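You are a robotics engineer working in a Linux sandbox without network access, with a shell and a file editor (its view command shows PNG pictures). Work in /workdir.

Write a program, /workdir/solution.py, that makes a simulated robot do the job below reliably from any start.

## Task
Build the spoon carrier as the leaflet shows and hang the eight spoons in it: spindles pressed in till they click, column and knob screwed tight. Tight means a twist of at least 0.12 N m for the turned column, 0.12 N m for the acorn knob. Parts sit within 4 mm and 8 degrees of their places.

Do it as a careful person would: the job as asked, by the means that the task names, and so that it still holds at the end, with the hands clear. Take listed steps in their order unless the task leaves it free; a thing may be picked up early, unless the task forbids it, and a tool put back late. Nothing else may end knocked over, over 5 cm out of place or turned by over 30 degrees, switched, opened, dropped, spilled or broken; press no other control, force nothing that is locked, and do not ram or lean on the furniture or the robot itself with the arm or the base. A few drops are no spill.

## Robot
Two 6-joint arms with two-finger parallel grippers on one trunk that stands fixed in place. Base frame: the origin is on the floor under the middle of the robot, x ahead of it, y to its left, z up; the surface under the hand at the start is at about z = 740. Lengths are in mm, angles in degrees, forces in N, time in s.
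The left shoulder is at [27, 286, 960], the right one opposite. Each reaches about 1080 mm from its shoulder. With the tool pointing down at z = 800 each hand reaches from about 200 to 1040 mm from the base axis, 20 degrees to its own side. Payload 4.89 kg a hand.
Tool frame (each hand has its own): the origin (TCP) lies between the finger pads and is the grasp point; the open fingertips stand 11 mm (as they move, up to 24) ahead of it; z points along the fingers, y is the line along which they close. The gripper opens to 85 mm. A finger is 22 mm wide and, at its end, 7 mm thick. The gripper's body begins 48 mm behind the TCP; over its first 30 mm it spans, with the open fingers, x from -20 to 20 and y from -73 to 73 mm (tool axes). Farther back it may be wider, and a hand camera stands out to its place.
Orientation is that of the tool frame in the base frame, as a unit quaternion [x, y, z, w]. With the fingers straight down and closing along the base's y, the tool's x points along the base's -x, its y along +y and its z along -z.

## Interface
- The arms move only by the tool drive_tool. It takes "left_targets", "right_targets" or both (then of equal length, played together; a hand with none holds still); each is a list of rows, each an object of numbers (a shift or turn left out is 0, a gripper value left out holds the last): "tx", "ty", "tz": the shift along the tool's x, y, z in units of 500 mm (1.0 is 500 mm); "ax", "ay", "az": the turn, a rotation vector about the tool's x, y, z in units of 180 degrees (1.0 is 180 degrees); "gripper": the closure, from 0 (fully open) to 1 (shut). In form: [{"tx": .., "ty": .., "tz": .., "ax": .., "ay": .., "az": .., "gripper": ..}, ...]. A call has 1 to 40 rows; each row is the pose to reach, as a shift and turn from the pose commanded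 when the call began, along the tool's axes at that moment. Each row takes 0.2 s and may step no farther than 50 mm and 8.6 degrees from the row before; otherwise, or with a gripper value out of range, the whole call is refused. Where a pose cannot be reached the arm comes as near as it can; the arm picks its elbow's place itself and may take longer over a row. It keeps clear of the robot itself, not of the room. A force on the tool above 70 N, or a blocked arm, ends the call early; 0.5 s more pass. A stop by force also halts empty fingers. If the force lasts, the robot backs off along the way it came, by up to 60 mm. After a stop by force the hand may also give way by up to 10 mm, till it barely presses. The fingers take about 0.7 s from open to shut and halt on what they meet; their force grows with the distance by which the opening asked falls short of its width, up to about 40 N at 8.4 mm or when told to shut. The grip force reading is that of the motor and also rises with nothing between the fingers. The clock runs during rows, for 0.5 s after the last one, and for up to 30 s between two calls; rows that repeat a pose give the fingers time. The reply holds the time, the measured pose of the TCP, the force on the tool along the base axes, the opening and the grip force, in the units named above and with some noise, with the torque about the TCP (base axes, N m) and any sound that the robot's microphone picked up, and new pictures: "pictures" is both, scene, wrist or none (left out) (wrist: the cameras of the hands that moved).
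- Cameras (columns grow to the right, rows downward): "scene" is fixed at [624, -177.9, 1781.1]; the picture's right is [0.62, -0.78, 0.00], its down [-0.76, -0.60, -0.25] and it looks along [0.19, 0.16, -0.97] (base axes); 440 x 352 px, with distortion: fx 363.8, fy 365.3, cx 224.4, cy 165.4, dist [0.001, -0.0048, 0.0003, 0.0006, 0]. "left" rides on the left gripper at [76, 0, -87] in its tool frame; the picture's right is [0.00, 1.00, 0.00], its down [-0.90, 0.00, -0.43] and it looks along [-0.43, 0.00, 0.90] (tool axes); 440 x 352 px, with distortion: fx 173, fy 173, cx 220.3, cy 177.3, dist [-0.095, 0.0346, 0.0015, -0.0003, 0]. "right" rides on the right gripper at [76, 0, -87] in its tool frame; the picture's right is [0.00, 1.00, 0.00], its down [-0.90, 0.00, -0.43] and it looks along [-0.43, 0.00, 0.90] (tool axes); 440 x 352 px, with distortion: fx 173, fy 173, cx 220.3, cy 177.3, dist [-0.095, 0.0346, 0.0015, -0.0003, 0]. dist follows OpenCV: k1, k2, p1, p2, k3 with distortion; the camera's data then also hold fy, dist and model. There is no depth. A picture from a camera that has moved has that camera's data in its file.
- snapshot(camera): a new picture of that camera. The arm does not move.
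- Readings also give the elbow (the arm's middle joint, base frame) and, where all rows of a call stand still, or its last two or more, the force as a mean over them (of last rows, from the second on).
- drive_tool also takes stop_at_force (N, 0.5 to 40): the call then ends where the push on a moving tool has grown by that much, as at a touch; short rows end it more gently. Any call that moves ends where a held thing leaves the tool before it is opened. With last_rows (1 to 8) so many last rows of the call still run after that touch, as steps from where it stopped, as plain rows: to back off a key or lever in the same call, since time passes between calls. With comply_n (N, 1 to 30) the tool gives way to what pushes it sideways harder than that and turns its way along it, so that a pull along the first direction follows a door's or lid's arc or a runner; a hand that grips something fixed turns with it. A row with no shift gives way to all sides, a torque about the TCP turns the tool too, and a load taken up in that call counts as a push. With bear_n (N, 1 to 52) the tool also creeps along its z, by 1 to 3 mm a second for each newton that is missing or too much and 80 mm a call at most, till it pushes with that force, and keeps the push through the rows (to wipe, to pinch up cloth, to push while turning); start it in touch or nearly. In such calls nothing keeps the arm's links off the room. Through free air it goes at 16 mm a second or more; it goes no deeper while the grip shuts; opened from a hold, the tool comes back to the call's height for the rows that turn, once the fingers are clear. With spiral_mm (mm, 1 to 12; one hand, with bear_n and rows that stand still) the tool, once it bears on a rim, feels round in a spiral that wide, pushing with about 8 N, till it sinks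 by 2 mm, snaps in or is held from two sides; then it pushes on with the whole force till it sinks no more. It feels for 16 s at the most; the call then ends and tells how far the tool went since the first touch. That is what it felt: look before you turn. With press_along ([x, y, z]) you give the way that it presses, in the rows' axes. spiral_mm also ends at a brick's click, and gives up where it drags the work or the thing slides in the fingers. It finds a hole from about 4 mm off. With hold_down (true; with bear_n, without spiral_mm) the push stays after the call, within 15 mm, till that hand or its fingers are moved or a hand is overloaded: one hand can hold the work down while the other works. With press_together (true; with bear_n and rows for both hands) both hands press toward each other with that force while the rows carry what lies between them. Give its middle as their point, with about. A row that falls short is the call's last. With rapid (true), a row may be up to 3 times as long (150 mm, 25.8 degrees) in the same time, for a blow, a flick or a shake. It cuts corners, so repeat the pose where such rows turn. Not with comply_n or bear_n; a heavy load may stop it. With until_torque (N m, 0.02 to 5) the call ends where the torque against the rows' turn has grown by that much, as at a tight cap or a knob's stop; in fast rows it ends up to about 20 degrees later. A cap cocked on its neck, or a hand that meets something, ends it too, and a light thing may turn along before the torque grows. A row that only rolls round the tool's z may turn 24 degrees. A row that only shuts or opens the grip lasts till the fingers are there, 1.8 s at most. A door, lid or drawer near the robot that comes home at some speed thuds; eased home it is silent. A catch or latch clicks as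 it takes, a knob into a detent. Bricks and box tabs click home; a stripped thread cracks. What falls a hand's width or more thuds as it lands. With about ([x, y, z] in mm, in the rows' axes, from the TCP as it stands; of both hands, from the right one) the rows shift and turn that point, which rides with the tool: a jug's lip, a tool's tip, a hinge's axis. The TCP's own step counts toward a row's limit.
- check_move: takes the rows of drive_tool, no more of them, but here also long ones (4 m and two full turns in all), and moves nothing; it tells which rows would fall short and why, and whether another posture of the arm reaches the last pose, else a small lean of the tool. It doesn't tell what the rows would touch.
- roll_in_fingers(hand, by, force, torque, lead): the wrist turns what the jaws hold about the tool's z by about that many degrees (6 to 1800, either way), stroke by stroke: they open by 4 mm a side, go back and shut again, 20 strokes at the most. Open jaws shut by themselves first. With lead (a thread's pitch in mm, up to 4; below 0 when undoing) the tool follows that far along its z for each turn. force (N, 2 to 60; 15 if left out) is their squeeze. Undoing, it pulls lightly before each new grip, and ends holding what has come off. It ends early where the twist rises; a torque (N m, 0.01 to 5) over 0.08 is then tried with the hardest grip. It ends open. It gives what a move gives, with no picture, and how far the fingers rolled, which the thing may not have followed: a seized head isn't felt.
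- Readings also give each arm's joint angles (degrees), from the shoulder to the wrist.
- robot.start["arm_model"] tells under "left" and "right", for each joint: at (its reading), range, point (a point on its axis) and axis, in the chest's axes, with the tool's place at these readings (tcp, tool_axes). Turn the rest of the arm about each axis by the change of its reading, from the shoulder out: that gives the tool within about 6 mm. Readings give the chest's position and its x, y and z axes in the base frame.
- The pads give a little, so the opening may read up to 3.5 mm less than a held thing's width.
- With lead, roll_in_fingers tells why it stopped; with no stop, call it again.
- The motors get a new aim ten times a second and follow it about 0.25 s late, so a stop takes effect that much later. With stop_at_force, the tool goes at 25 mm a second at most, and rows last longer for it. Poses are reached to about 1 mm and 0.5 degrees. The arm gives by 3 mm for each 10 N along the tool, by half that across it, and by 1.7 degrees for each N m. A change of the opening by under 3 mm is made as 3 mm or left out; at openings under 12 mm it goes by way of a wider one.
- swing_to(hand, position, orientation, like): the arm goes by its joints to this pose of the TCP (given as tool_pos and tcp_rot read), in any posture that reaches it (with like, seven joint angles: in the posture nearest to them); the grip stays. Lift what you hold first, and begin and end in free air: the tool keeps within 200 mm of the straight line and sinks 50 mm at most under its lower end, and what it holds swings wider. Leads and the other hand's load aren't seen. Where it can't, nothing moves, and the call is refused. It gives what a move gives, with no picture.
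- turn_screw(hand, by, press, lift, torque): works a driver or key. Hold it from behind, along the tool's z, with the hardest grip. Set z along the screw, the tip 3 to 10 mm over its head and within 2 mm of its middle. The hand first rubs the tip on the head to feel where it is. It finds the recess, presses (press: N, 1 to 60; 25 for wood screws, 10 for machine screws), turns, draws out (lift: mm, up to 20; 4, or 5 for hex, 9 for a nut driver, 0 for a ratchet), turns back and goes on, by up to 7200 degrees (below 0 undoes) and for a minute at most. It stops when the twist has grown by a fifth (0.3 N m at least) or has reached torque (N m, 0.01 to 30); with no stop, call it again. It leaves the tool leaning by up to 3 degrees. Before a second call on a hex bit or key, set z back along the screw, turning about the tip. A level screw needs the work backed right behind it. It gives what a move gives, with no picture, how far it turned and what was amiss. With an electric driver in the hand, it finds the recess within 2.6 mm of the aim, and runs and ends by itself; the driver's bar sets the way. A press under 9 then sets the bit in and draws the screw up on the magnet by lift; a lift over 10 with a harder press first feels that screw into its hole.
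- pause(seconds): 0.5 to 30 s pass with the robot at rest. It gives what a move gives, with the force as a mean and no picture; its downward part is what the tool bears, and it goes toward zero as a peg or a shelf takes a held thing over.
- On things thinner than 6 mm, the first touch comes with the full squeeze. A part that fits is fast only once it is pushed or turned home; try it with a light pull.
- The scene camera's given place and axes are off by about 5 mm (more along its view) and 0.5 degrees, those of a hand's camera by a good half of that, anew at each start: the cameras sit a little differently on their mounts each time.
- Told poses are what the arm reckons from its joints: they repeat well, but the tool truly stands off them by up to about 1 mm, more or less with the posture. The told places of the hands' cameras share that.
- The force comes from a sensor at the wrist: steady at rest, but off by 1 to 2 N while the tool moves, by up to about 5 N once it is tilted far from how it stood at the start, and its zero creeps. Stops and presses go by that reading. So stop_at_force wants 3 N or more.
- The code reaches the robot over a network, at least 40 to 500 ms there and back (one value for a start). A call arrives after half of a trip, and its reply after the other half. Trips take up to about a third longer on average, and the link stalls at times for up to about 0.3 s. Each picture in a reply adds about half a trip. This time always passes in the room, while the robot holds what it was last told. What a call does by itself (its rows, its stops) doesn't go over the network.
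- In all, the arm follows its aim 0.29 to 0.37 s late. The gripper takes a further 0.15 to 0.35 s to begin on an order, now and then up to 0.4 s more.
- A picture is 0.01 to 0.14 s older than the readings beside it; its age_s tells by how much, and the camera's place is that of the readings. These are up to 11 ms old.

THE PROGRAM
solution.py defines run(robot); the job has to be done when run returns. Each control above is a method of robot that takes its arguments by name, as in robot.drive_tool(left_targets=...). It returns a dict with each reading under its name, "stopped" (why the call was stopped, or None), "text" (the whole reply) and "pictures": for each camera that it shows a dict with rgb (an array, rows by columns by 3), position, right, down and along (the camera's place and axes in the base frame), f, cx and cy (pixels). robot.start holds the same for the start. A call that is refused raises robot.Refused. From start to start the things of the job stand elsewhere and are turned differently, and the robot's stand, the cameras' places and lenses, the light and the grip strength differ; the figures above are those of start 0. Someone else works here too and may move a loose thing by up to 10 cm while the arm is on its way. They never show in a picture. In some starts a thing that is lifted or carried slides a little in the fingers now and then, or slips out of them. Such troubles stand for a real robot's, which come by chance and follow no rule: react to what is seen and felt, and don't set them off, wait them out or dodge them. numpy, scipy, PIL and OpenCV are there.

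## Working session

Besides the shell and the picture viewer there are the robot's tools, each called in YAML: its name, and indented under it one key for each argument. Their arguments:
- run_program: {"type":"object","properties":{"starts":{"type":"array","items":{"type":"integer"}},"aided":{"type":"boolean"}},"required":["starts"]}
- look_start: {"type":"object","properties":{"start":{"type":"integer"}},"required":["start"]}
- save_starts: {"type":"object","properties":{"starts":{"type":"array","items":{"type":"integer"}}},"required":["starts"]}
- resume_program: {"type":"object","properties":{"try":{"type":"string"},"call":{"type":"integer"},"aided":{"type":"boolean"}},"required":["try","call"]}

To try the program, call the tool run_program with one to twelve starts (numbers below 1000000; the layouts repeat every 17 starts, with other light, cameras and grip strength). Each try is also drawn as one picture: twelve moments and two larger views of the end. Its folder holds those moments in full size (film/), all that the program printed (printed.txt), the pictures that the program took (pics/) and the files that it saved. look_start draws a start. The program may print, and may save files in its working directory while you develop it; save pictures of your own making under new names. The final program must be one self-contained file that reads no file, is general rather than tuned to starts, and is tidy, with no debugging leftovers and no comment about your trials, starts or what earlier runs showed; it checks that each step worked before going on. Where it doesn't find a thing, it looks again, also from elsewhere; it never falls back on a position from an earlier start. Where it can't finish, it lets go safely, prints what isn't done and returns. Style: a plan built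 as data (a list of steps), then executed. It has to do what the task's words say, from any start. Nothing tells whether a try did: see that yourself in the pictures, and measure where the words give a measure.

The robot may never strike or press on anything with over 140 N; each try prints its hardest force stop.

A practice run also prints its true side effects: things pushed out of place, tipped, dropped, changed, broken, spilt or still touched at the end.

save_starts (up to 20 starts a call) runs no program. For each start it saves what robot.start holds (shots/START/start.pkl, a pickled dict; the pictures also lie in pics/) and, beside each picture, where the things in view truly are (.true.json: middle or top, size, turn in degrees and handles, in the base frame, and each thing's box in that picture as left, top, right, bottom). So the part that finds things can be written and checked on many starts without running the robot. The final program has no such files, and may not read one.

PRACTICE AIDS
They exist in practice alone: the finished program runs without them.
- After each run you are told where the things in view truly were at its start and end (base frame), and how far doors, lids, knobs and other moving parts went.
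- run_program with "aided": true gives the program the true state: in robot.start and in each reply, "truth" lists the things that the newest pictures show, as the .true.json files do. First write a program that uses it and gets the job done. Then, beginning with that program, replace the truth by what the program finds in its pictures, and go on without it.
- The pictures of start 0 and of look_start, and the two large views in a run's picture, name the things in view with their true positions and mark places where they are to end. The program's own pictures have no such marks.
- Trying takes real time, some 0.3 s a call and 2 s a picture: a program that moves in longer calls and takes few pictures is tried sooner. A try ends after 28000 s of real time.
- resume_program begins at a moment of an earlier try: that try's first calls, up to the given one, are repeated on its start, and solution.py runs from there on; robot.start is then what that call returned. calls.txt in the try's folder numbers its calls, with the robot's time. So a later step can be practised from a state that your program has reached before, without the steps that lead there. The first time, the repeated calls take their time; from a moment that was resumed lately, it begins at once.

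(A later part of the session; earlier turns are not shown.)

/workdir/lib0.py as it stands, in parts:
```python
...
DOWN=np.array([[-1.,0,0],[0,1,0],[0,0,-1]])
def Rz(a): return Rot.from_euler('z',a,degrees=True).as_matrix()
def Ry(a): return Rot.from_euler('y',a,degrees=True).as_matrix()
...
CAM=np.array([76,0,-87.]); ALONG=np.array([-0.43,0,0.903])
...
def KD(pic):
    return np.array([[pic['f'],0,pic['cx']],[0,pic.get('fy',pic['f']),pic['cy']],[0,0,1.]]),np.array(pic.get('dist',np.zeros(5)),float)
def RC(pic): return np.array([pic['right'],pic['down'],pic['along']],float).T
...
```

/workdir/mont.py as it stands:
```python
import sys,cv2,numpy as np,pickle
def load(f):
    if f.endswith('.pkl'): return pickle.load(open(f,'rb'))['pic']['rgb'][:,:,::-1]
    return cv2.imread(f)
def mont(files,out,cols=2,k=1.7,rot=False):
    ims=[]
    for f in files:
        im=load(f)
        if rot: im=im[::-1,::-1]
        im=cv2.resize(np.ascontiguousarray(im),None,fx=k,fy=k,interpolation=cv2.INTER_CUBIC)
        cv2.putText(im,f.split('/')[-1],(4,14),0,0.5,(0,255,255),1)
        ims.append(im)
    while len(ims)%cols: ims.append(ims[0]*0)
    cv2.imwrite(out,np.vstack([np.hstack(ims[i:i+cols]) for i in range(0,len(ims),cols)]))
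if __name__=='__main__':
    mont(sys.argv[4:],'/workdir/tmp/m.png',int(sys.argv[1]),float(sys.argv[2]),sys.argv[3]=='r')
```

View /workdir/tmp/m1.png

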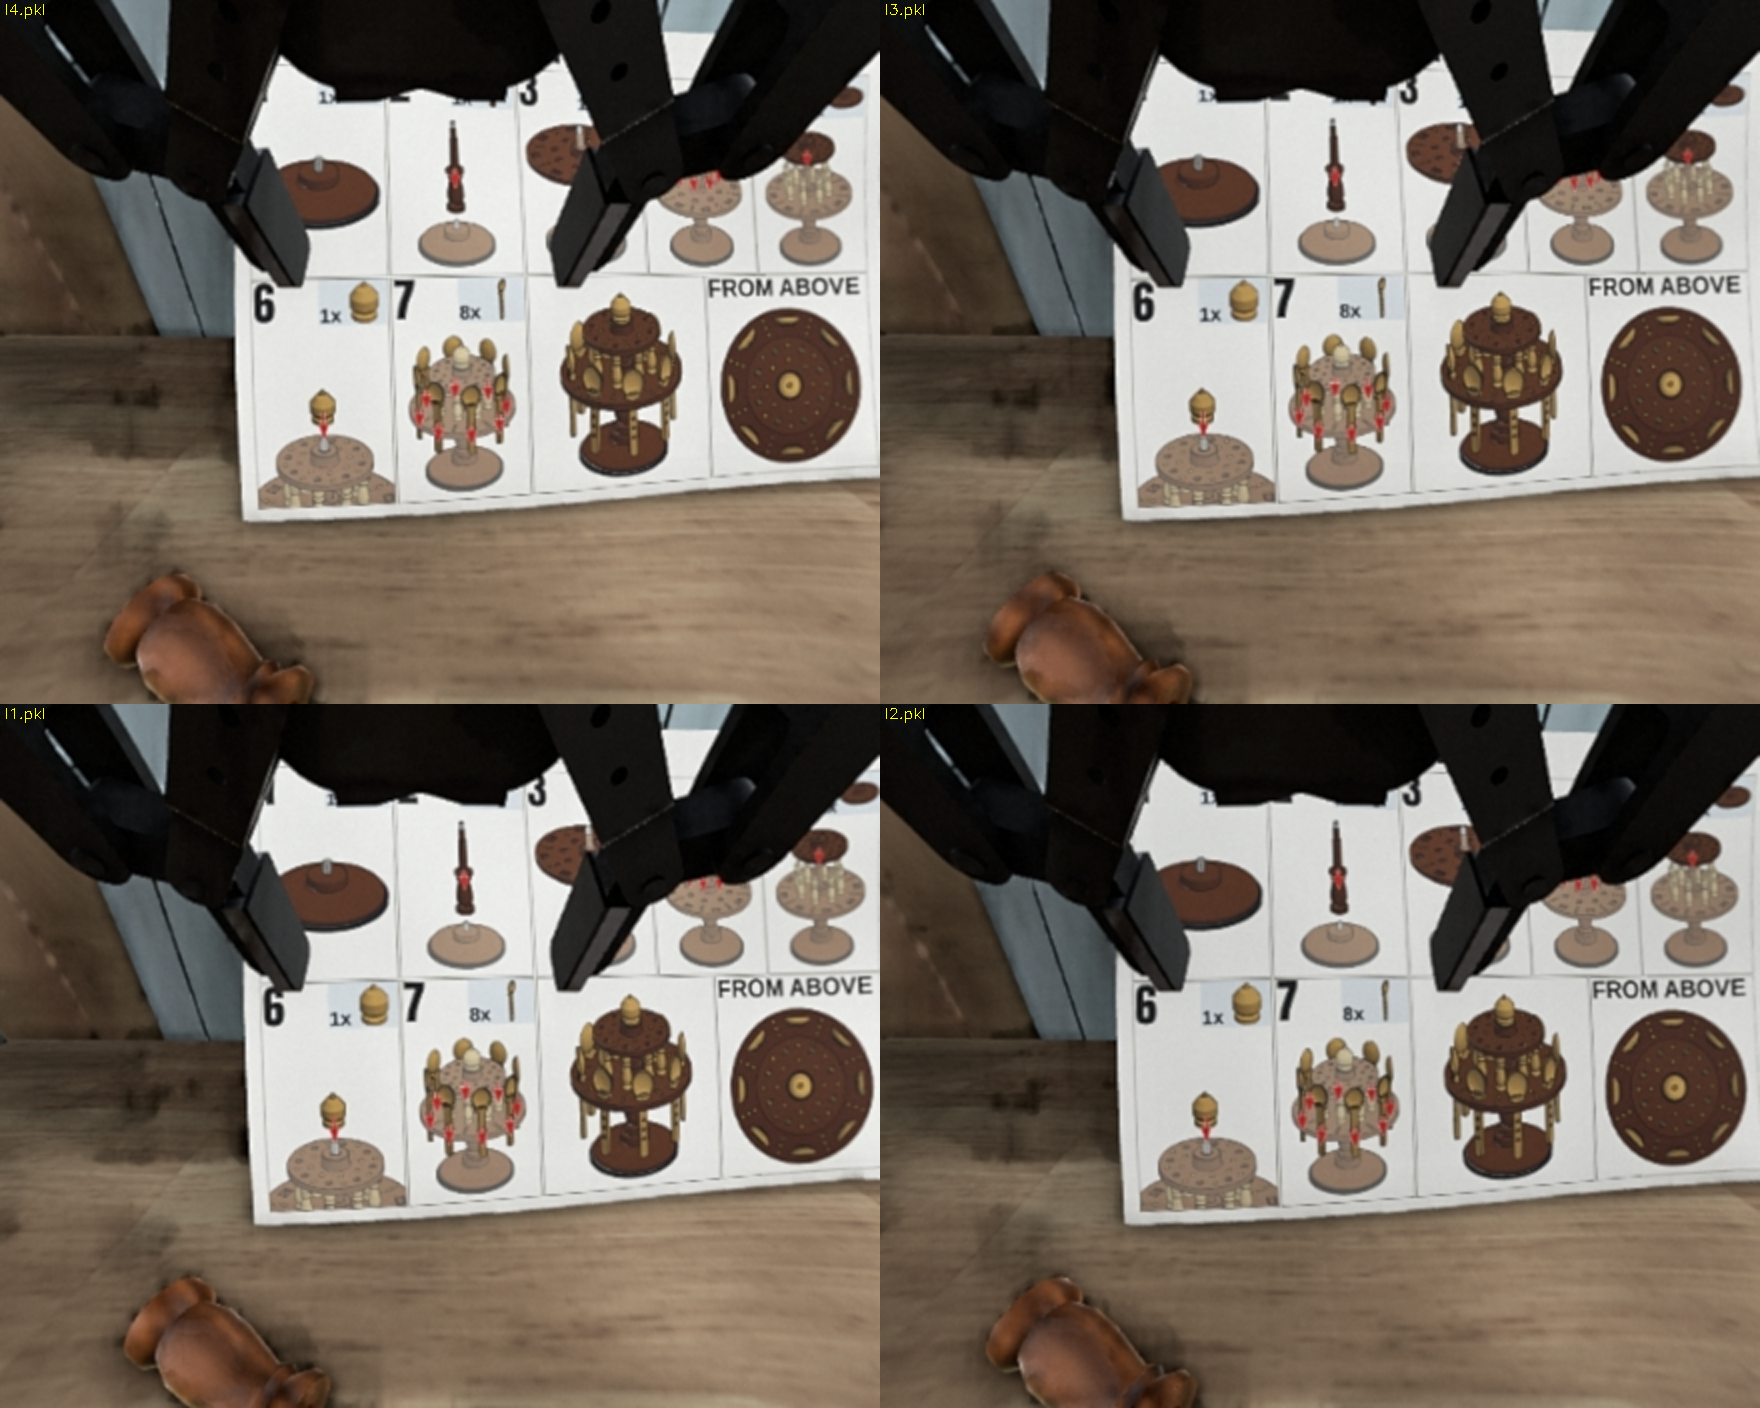

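View /workdir/tmp/m2.png

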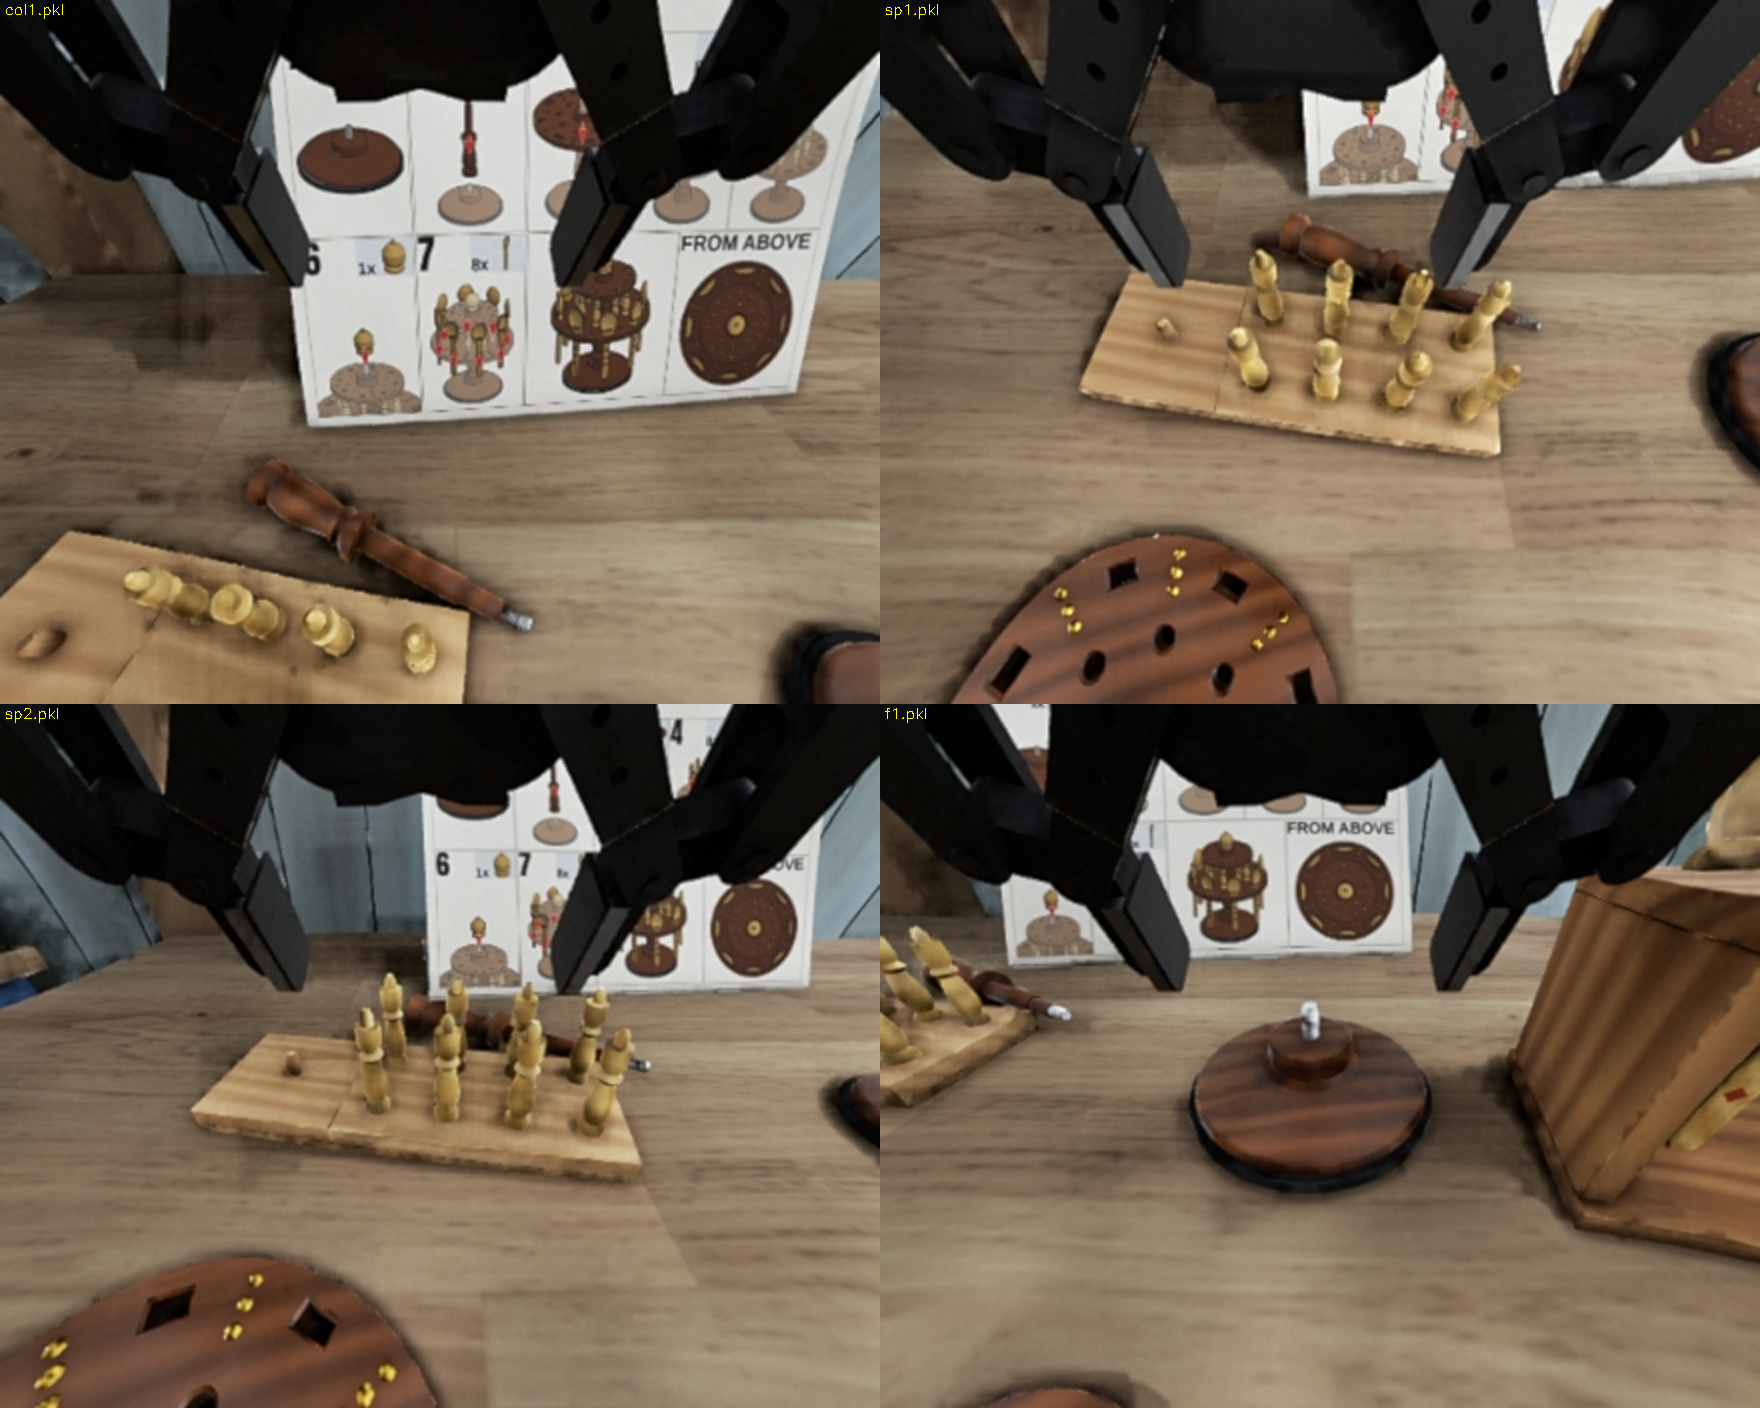

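View /workdir/tmp/m3.png

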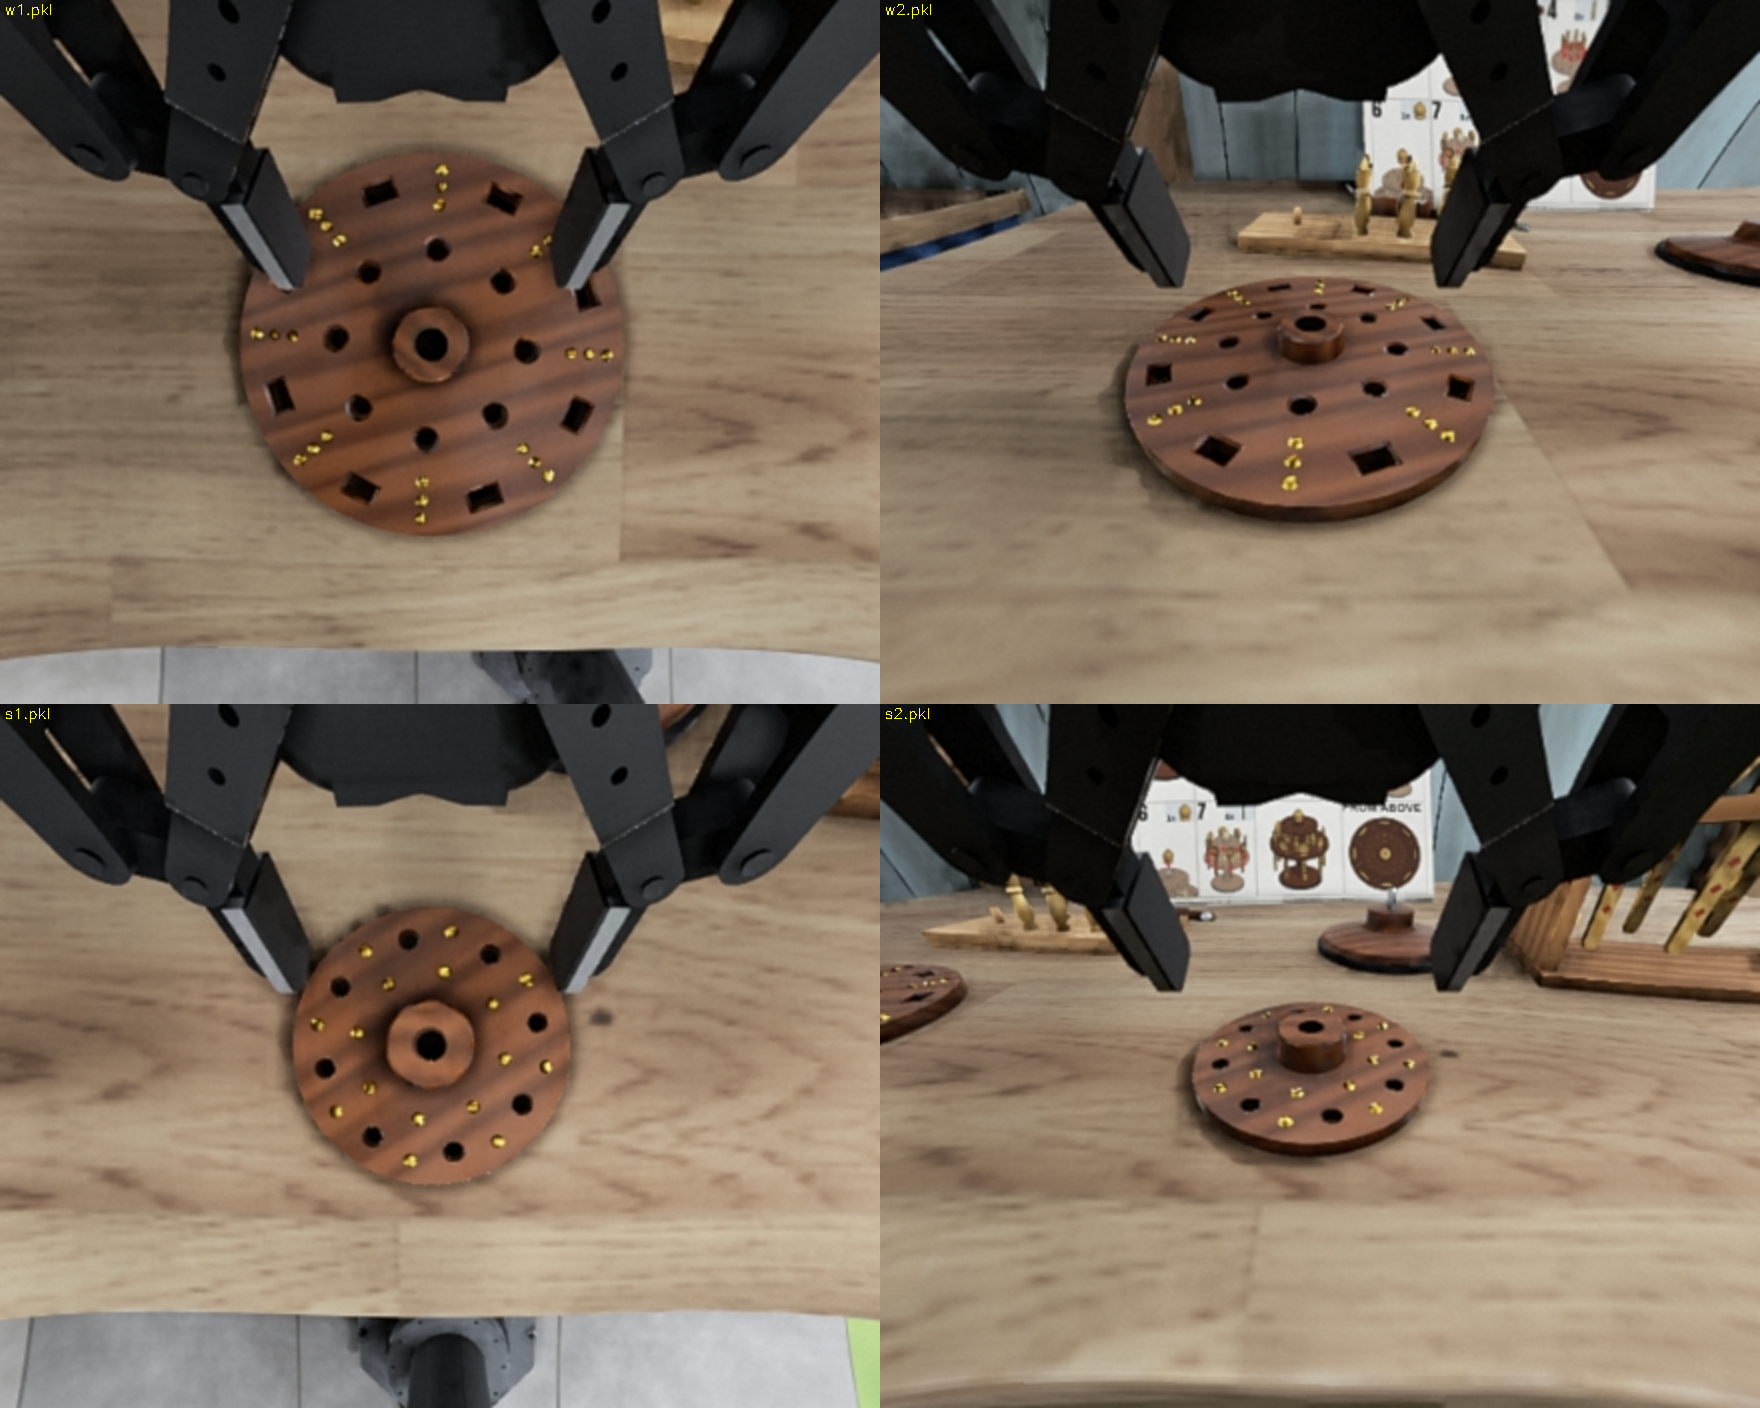

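```bash
cd /workdir; cat > crop.py <<'E'
import sys,cv2,numpy as np
from mont import load
def crop(f,x,y,w,h,k,rot=True):
    im=load(f)
    if rot: im=im[::-1,::-1]
    return cv2.resize(np.ascontiguousarray(im[y:y+h,x:x+w]),None,fx=k,fy=k,interpolation=cv2.INTER_CUBIC)
E
python3 - <<'E'
from crop import *
r='runs/004_start0/'
a=crop(r+'l1.pkl',200,135,240,120,6)
b=crop(r+'sn1.pkl',200,100,240,200,3); c=crop(r+'sn2.pkl',100,60,240,200,3)
cv2.imwrite('tmp/m.png',np.vstack([a,np.hstack([b,c])]))
E
```

```text
(no output)
```

View /workdir/tmp/m.png

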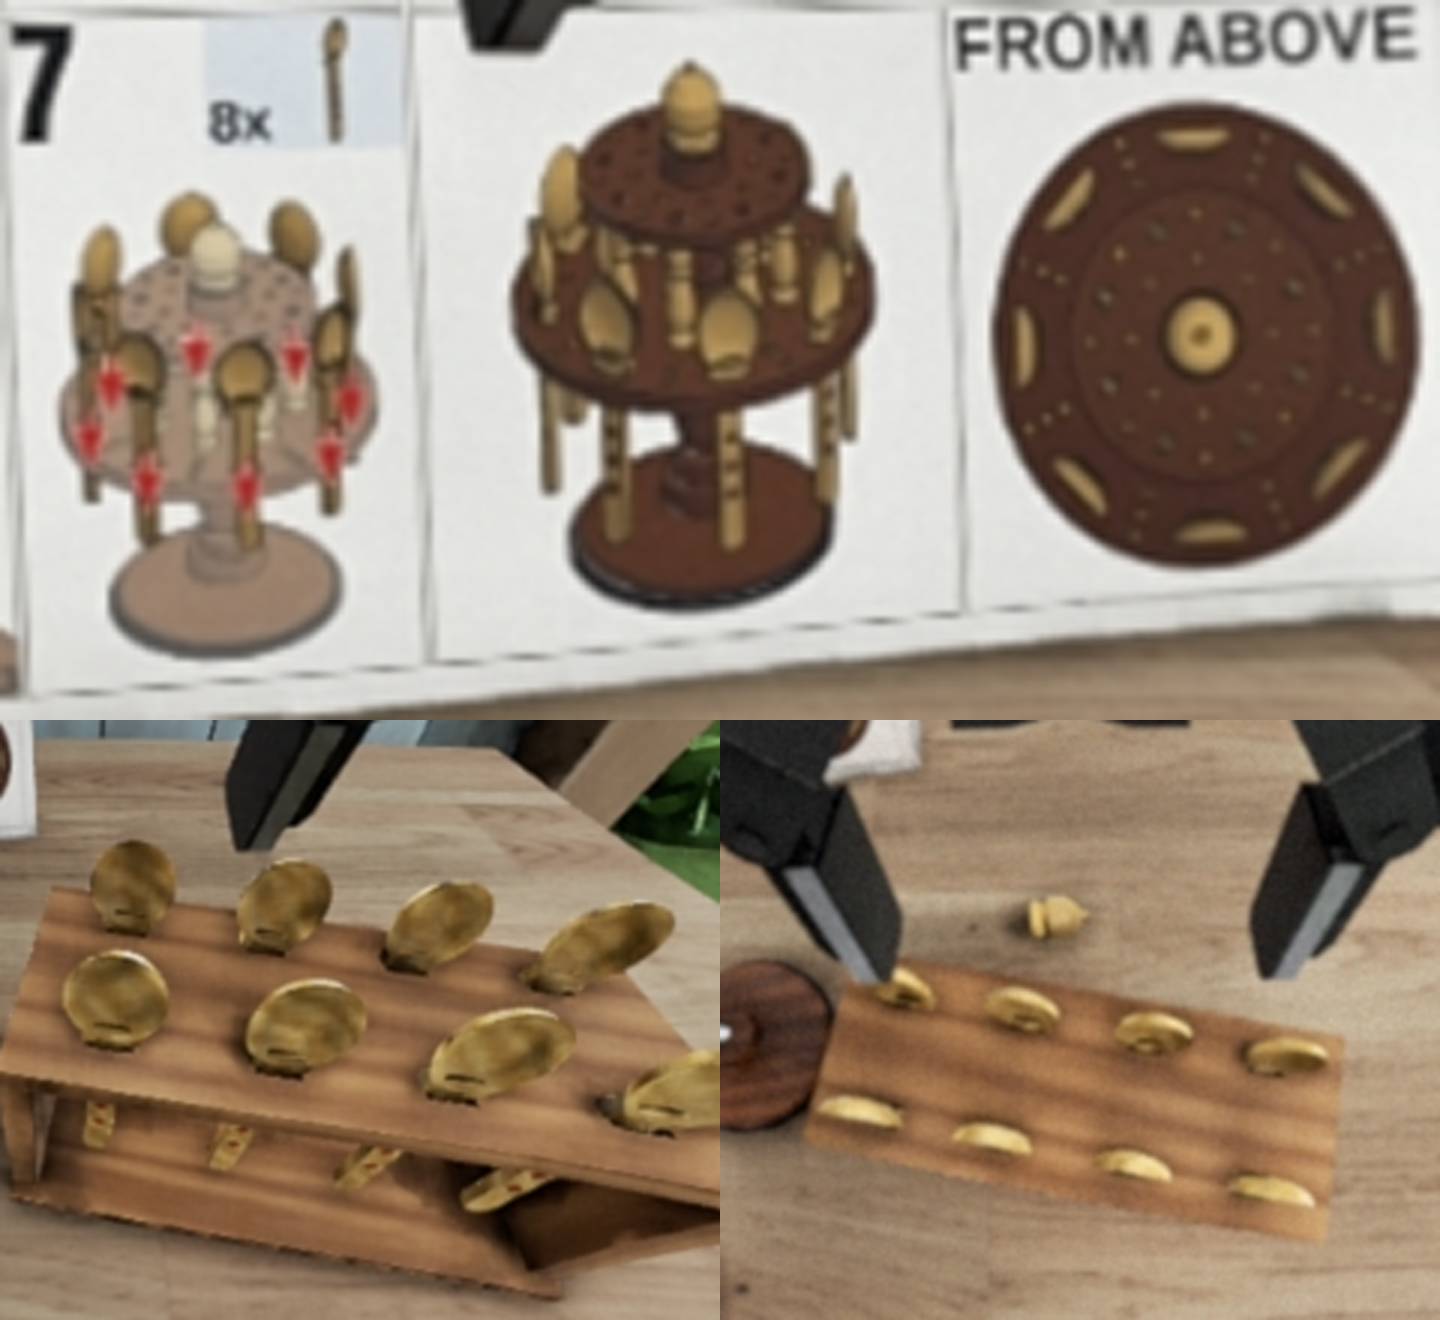

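```bash
cd /workdir; cat > kin.py <<'E'
import numpy as np
SIDE={'left':1.,'right':-1.}
Z=np.array([0,0,1.])
def ik(h,p,R,flip=1):
    s=SIDE[h]; p=np.asarray(p,float); zt=R[...,:,2]; xt=R[...,:,0]
    C=p-242*zt-np.array([60,420*s,960.])
    d=np.hypot(C[...,0],C[...,1])
    phi=np.arctan2(C[...,1],C[...,0])+s*np.arcsin(np.clip(134/d,-1,1))
    r=np.stack([np.cos(phi),np.sin(phi),0*phi],-1); n=np.stack([-np.sin(phi),np.cos(phi),0*phi],-1)
    w=np.cross(zt,n); c=np.linalg.norm(w,axis=-1); w=flip*w/np.maximum(c,1e-9)[...,None]
    delta=np.arctan2((zt*n).sum(-1),flip*c)
    W=C-100*w; a=(W*r).sum(-1); b=W[...,2]; L=np.hypot(a,b)
    el=np.arccos(np.clip((L*L-425**2-392**2)/(2*425*392),-1,1))
    q2=np.arctan2(a,b)-np.arctan2(392*np.sin(el),425+392*np.cos(el))
    beta=np.arctan2((w*r).sum(-1),w[...,2])
    q5=(np.degrees(q2+el-beta)+90+76)%360-76
    q7=-s*np.arctan2((np.cross(-w,xt)*zt).sum(-1),(-w*xt).sum(-1))
    q=np.stack([-s*np.degrees(phi),np.degrees(q2),np.degrees(el),q5,90+s*np.degrees(delta),np.degrees(q7)],-1)
    return q,817-L
E
python3 - <<'E'
from kin import *
import pickle,glob
from scipy.spatial.transform import Rotation as Rot
np.set_printoptions(precision=1,suppress=True)
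for f in glob.glob('runs/004_start0/*.pkl')[:8]:
    st=pickle.load(open(f,'rb'))['state']
    for h in ['left','right']:
        q,m=ik(h,st[h+'_tool_pos'],Rot.from_quat(st[h+'_tcp_rot']).as_matrix())
        print(h,q-np.delete(st[h+'_joint angles'],2),round(m,1))
for i in [3,7,10]:
    s=pickle.load(open(f'shots/{i}/start.pkl','rb')); print(s['arm_model']['left']['point'][0],s['arm_model']['right']['point'][0],s['arm_model']['right']['range'])
E
```

```text
left [ 0.  -0.  -0.1  0.  -0.   0. ] 39.6
right [-0. -0.  0. -0.  0. -0.] 314.5
left [ 0.  -0.1  0.2  0.1 -0.1 -0.1] 0.4
right [ 0.  0. -0.  0.  0.  0.] 314.8
left [-0. -0.  0.  0. -0.  0.] 96.6
right [ 0.1 -0.1 -0.1 -0.   0.  -0. ] 314.7
left [-0.   0.3 -0.6 -0.3 -0.  -0. ] 0.1
right [ 0.1 -0.   0.   0.   0.   0.1] 314.7
left [-0.   0.   0.  -0.1 -0.1 -0.1] 30.5
right [ 0.  -0.  -0.1  0.   0.  -0.1] 314.6
left [ 0.  -0.  -0.  -0.   0.1  0. ] 270.2
right [ 0.1 -0.  -0.1  0.   0.  -0. ] 314.7
left [ 0.  0. -0. -0.  0. -0.] 85.0
right [ 0. -0.  0.  0.  0.  0.] 314.6
left [-0.   1.  -2.  -1.1 -0.  -0. ] -0.1
right [ 0. -0.  0.  0.  0.  0.] 314.6
[60.0, 420.0, 0.0] [60.0, -420.0, 0.0] [[-170.0, 170.0], [-95.0, 112.0], [0.0, 0.0], [2.0, 164.0], [-66.0, 273.0], [-170.0, 170.0], [-175.0, 175.0]]
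[60.0, 420.0, 0.0] [60.0, -420.0, 0.0] [[-170.0, 170.0], [-95.0, 112.0], [0.0, 0.0], [2.0, 164.0], [-66.0, 273.0], [-170.0, 170.0], [-175.0, 175.0]]
[60.0, 420.0, 0.0] [60.0, -420.0, 0.0] [[-170.0, 170.0], [-95.0, 112.0], [0.0, 0.0], [2.0, 164.0], [-66.0, 273.0], [-170.0, 170.0], [-175.0, 175.0]]
```

```bash
cd /workdir; cat > lib1.py <<'E'
import numpy as np, cv2, pickle, os, time
from scipy.spatial.transform import Rotation as Rot
from lib0 import KD,RC,rays,proj,onz,tri,lp,Rx,Ry,Rz,DOWN,CAM,ALONG
from kin import ik,SIDE,Z
np.set_printoptions(precision=2,suppress=True,linewidth=150)
LO=np.array([-168,-93,6,-64,5,-173.]);HI=np.array([168,110,162,271,168,173.])
def unit(v): v=np.asarray(v,float); return v/np.linalg.norm(v)
def frame(z,x):
    z=unit(z);x=unit(np.asarray(x,float)-z*np.dot(x,z));return np.array([x,np.cross(z,x),z]).T
def ok(h,P,R):
    q,m=ik(h,P,R); return (m>1)&(q>LO).all(-1)&(q<HI).all(-1)
def interp(h,p0,R0,p1,R1,step=45,turn=8):
    for k in (0,1,-1):
        rv=Rot.from_matrix(R0.T@R1).as_rotvec()
        t=np.linspace(0,1,61)
        RR=lambda t:R0@(Rot.from_rotvec(t[:,None]*rv)*Rot.from_rotvec(np.outer(t,[0,0,2*np.pi*k]))).as_matrix()
        Q=Rot.from_matrix(RR(t)); ang=np.degrees((Q[:-1].inv()*Q[1:]).magnitude().max()*60)
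        q,m=ik(h,p0+t[:,None]*(p1-p0),RR(t))
        if np.abs(np.diff(q[:,5])).max()<100 and np.abs(q[1:,5]).max()<174:
            if m.min()<1 or (q[:,:5]<LO[:5]).any() or (q[:,:5]>HI[:5]).any(): raise RuntimeError(f'unreachable {h} {p1} {m.min()} {q.min(0)} {q.max(0)}')
            n=int(max(1,np.ceil(np.linalg.norm(p1-p0)/step),np.ceil(ang/turn)))
            t=np.arange(1,n+1)/n
            return list(zip(p0+t[:,None]*(p1-p0),RR(t)))
    raise RuntimeError(f'no roll {q[-1]}')
class Bot:
    def __init__(s,robot):
        s.r=robot; s.last=robot.start; s.cmd={h:s.pose(h) for h in SIDE}; s.t0=time.time()
    def pose(s,h):
        return np.array(s.last[h+'_tool_pos']),Rot.from_quat(s.last[h+'_tcp_rot']).as_matrix()
    def rep(s,h,what):
        L=s.last;q,Q=s.pose(h);p,R=s.cmd[h]
        extra=[l for l in L['text'].split('\n') if l.split(':')[0] not in L or 'sound' in l]
        extra=[l for l in extra if 'joints allow' not in l]
        other={k:v for k,v in L.items() if not k.startswith(('left','right','chest')) and k not in('text','pictures','clock','stopped','truth','arm_model')}
        print(f"{L['clock']:6.1f} {h[0]} {what}",q,'err',q-p,Rot.from_matrix(Q@R.T).as_rotvec(degrees=True),'F',L[h+'_wrist_force'],'T',L[h+'_ft_torque'],'gap',L[h+'_finger_gap'],L[h+'_finger_force'],L['stopped'] or '',extra or '',other or '',flush=True)
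    def rows(s,h,poses):
        p0,R0=s.cmd[h];out=[]
        for p,R in poses:
            t=R0.T@(p-p0)/500;a=Rot.from_matrix(R0.T@R).as_rotvec()/np.pi
            out.append(dict(zip(('tx','ty','tz','ax','ay','az'),map(float,[*t,*a]))))
        return out
    def play(s,h,poses,gap=None,what='play',**kw):
        n=20 if len(poses)>1 and max(np.degrees(Rot.from_matrix(s.cmd[h][1].T@R).magnitude()) for p,R in poses)>170 else 40
        for i in range(0,len(poses),n):
            part=poses[i:i+n];rows=s.rows(h,part)
            if gap is not None:
                for r in rows:r['gripper']=float(np.clip(1-gap/85,0,1))
            s.last=s.r.drive_tool(**{h+'_targets':rows},**kw)
            s.cmd[h]=part[-1]
            s.rep(h,what)
            if s.last['stopped'] or 'bear_n' in kw or 'comply_n' in kw:
                s.cmd[h]=s.pose(h);break
        return s.last
    def go(s,h,*wps,step=45,turn=8,hold=1,gap=None,**kw):
        p0,R0=s.cmd[h];poses=[]
        for w in wps:
            p,R=(np.array(w[0],float),w[1]) if len(w)==2 else (np.array(w,float),R0)
            poses+=interp(h,p0,R0,p,R,step,turn);p0,R0=p,R
        return s.play(h,poses+[poses[-1]]*hold,gap,'go',**kw)
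    def by(s,h,d,**kw): return s.go(h,s.cmd[h][0]+np.array(d),**kw)
    def grip(s,h,gap,n=1,**kw): return s.play(h,[s.cmd[h]]*n,gap,f'grip{gap}',**kw)
    def call(s,h,name,**kw):
        s.last=getattr(s.r,name)(**kw); s.rep(h,name)
        if name!='pause': s.cmd[h]=s.pose(h)
        return s.last
    def snap(s,c,name):
        r=s.r.snapshot(camera=c)
        pic=r['pictures'][c]; s.truth=r.get('truth')
        pickle.dump(dict(pic=pic,state={k:v for k,v in s.last.items() if k!='pictures'},truth=r.get('truth')),open(f'{name}.pkl','wb'))
        return pic
    def tr(s,*names):
        for t in s.truth or []:
            if any(n in t['name'] for n in names): print('   TRUE',t['name'],t['centre'],t['yaw'],t['tilt'],t['foot_top_z'])
    def look(s,h,target,dist,R,name,**kw):
        p=np.array(target)-dist*(R@ALONG)-R@CAM
        s.go(h,(p,R),**kw)
        return s.snap(h,name)
E
cat > solution.py <<'E'
import sys,os
sys.path.insert(0,'/workdir')
from lib1 import *
def run(robot):
    b=Bot(robot)
    L,R='left','right'
    # calibration views of the slotted wheel
    W=np.array([749,339,750.])
    for i,(yaw,tilt) in enumerate([(0,20),(80,15),(155,15),(-80,15)]):
        b.look(L,W,165,Rz(yaw)@Ry(tilt)@DOWN,f'cal{i}')
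    b.go(L,([800,300,900],DOWN))
    b.call(L,'pause',seconds=1)
    T=Rz(-8)@Ry(-12)@DOWN
    b.go(L,([985,230,890],T)); b.snap(L,'col1')
    b.go(L,([990,170,870],Rz(-25)@Ry(-22)@DOWN)); b.snap(L,'col2')
    # spindle
    G=Rz(-8)@DOWN
    b.go(L,([902,224,900],G),gap=24)
    b.snap(L,'spa')
    b.go(L,[902,224,850]); b.snap(L,'spb')
    b.go(L,[902,224,816],step=10,stop_at_force=6); b.snap(L,'spc')
    b.grip(L,0); b.snap(L,'spd')
    b.go(L,[902,224,880],step=20)
    b.go(L,([680,0,950],DOWN)); b.snap(L,'spe')
    b.go(R,([600,-250,1000],DOWN))
    H=Rz(45)@Ry(-50)@DOWN
    b.look(R,[680,0,905],150,H,'spf')
    print(time.time()-b.t0)
E
```

```text
(no output)
```

run_program:
  starts: [0]
  aided: true

```text
start 0: the program ran to its end; ended at 47 s after 29 calls; force stops 0; side effects: sc spindle2 is still touched; picture: runs/005_start0/film.png
truly, at the start (base frame, mm): round foot middle [889.0, -42.0, 766.0], turned -79.0 degrees; slotted wheel middle [749.0, 339.0, 751.0], turned -71.0 degrees; small wheel middle [715.0, 21.0, 751.0], turned -55.0 degrees; boxwood spoon middle [831.0, -181.0, 829.0], turned -101.0 degrees; boxwood spoon middle [820.0, -236.0, 829.0], turned -101.0 degrees; boxwood spoon middle [809.0, -291.0, 829.0], turned -101.0 degrees; boxwood spoon middle [798.0, -346.0, 829.0], turned -101.0 degrees; boxwood spoon middle [885.0, -192.0, 829.0], turned -101.0 degrees; boxwood spoon middle [875.0, -247.0, 829.0], turned -101.0 degrees; boxwood spoon middle [864.0, -302.0, 829.0], turned -101.0 degrees; boxwood spoon middle [853.0, -357.0, 829.0], turned -101.0 degrees; turned column middle [987.0, 207.0, 755.0], turned 155.0 degrees; acorn knob middle [976.0, -257.0, 753.0], turned -86.0 degrees; turned spindle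 middle [913.0, 300.0, 781.0], turned -98.0 degrees; turned spindle middle [907.0, 262.0, 781.0], turned -98.0 degrees; turned spindle middle [902.0, 224.0, 781.0], turned -98.0 degrees
truly, at the end (base frame, mm): round foot middle [889.0, -42.0, 766.0], turned -79.0 degrees; slotted wheel middle [749.0, 339.0, 751.0], turned -71.0 degrees; small wheel middle [715.0, 21.0, 751.0], turned -55.0 degrees; boxwood spoon middle [831.0, -181.0, 829.0], turned -101.0 degrees; boxwood spoon middle [820.0, -236.0, 829.0], turned -101.0 degrees; boxwood spoon middle [809.0, -291.0, 829.0], turned -101.0 degrees; boxwood spoon middle [798.0, -346.0, 829.0], turned -101.0 degrees; boxwood spoon middle [885.0, -192.0, 829.0], turned -101.0 degrees; boxwood spoon middle [875.0, -247.0, 829.0], turned -101.0 degrees; boxwood spoon middle [864.0, -302.0, 829.0], turned -101.0 degrees; boxwood spoon middle [853.0, -357.0, 829.0], turned -101.0 degrees; turned column middle [987.0, 207.0, 755.0], turned 154.0 degrees; acorn knob middle [976.0, -257.0, 753.0], turned -86.0 degrees; turned spindle middle [913.0, 300.0, 781.0], turned -98.0 degrees; turned spindle middle [907.0, 262.0, 781.0], turned -98.0 degrees; turned spindle middle [679.0, 0.0, 916.0], turned -90.0 degrees
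   2.6 l go [774.5 339.3 805.8] err [-0.45  0.3  -0.73] [-0.13 -0.08 -0.09] F [0.7, -1.1, -0.1] T [0.12, 0.06, -0.08] gap 85.1 0.0   
   6.2 l go [752.6 359.9 808.5] err [-0.03  0.29 -0.08] [0.08 0.08 0.09] F [-0.5, 0.0, -0.3] T [-0.01, -0.07, 0.0] gap 85.1 0.1   
   9.6 l go [730.4 347.7 808.5] err [ 0.36 -0.14 -0.08] [-0.07  0.18  0.16] F [-0.3, 0.4, -0.7] T [-0.05, -0.05, -0.03] gap 85.1 0.0   
  14.8 l go [744.2 328.7 808.6] err [-0.42 -0.14  0.02] [-0.15  0.   -0.28] F [0.9, 0.2, 0.1] T [-0.02, 0.14, 0.02] gap 85.1 0.0   
  18.1 l go [752.6 318.5 808.5] err [-0.03  0.11 -0.08] [ 0.02 -0.17  0.04] F [1.0, -0.1, 0.0] T [0.01, 0.14, 0.04] gap 85.1 0.1   
  21.7 l go [799.6 299.8 899.8] err [-0.4 -0.2 -0.2] [-0.    0.11  0.11] F [0.3, -0.3, -0.5] T [0.04, 0.05, -0.01] gap 85.1 0.0   
  23.4 l pause [799.6 299.9 899.8] err [-0.4 -0.1 -0.2] [-0.    0.11  0.  ] F [-0.1, -0.1, 0.0] T [0.02, -0.03, -0.01] gap 85.1 0.0   
  25.5 l go [984.2 229.7 889.5] err [-0.8 -0.3 -0.5] [0.03 0.03 0.05] F [-0.6, 0.6, -0.2] T [-0.08, -0.06, -0.02] gap 85.1 0.1   
  27.6 l go [989.6 170.1 869.9] err [-0.4  0.1 -0.1] [ 0.11 -0.12  0.07] F [-1.6, 0.6, -1.2] T [-0.08, -0.24, 0.0] gap 85.1 0.0   
  29.8 l go [901.4 224.3 900.3] err [-0.6  0.3  0.3] [ 0.23 -0.02 -0.26] F [0.2, 0.0, -0.3] T [0.02, 0.02, -0.01] gap 23.6 0.0   
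  31.6 l go [901.7 224.  849.4] err [-0.3  0.  -0.6] [ 0.24  0.1  -0.26] F [0.6, -0.1, -0.2] T [0.01, 0.1, -0.01] gap 23.6 0.1   
  34.4 l go [901.8 223.8 815.5] err [-0.2 -0.2 -0.5] [ 0.23 -0.02 -0.26] F [0.6, 0.1, -0.1] T [-0.02, 0.09, -0.01] gap 23.6 0.2   
  36.4 l grip0 [901.8 223.8 815.6] err [-0.2 -0.2 -0.4] [ 0.23 -0.02 -0.26] F [0.9, -0.3, -0.3] T [0.05, 0.13, -0.01] gap 12.5 39.4   
  38.6 l go [902.3 223.9 879.8] err [ 0.3 -0.1 -0.2] [ 0.24  0.1  -0.26] F [0.2, -0.3, -0.4] T [0.05, 0.03, -0.01] gap 12.5 39.6   
  41.3 l go [679.4   0.1 950. ] err [-0.6  0.1  0. ] [-0.    0.   -0.11] F [0.5, -0.1, -0.3] T [0.04, 0.07, -0.02] gap 12.5 39.6   
  43.3 r go [ 599.7 -250.1  999.7] err [-0.3 -0.1 -0.3] [0. 0. 0.] F [0.6, -0.2, 0.4] T [0.06, 0.08, 0.01] gap 85.1 0.1   
  46.2 r go [658.4 -20.8 944.7] err [-0.58  0.22 -0.25] [ 0.14 -0.02  0.08] F [-1.4, 0.4, 1.4] T [0.0, 0.07, -0.1] gap 85.1 0.0   
44.65647554397583
```

```bash
cd /workdir; python3 - <<'E'
from crop import *
r='runs/005_start0/'
a=crop(r+'col1.pkl',100,120,240,160,3);b=crop(r+'col2.pkl',60,120,240,160,3)
c=crop(r+'spb.pkl',140,70,240,160,3);d=crop(r+'spd.pkl',140,70,240,160,3)
e=crop(r+'spe.pkl',160,90,120,100,6);f=crop(r+'spf.pkl',160,110,120,100,6)
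cv2.imwrite('tmp/m.png',np.vstack([np.hstack([a,b]),np.hstack([c,d]),np.hstack([e,f])]))
E
```

```text
(no output)
```

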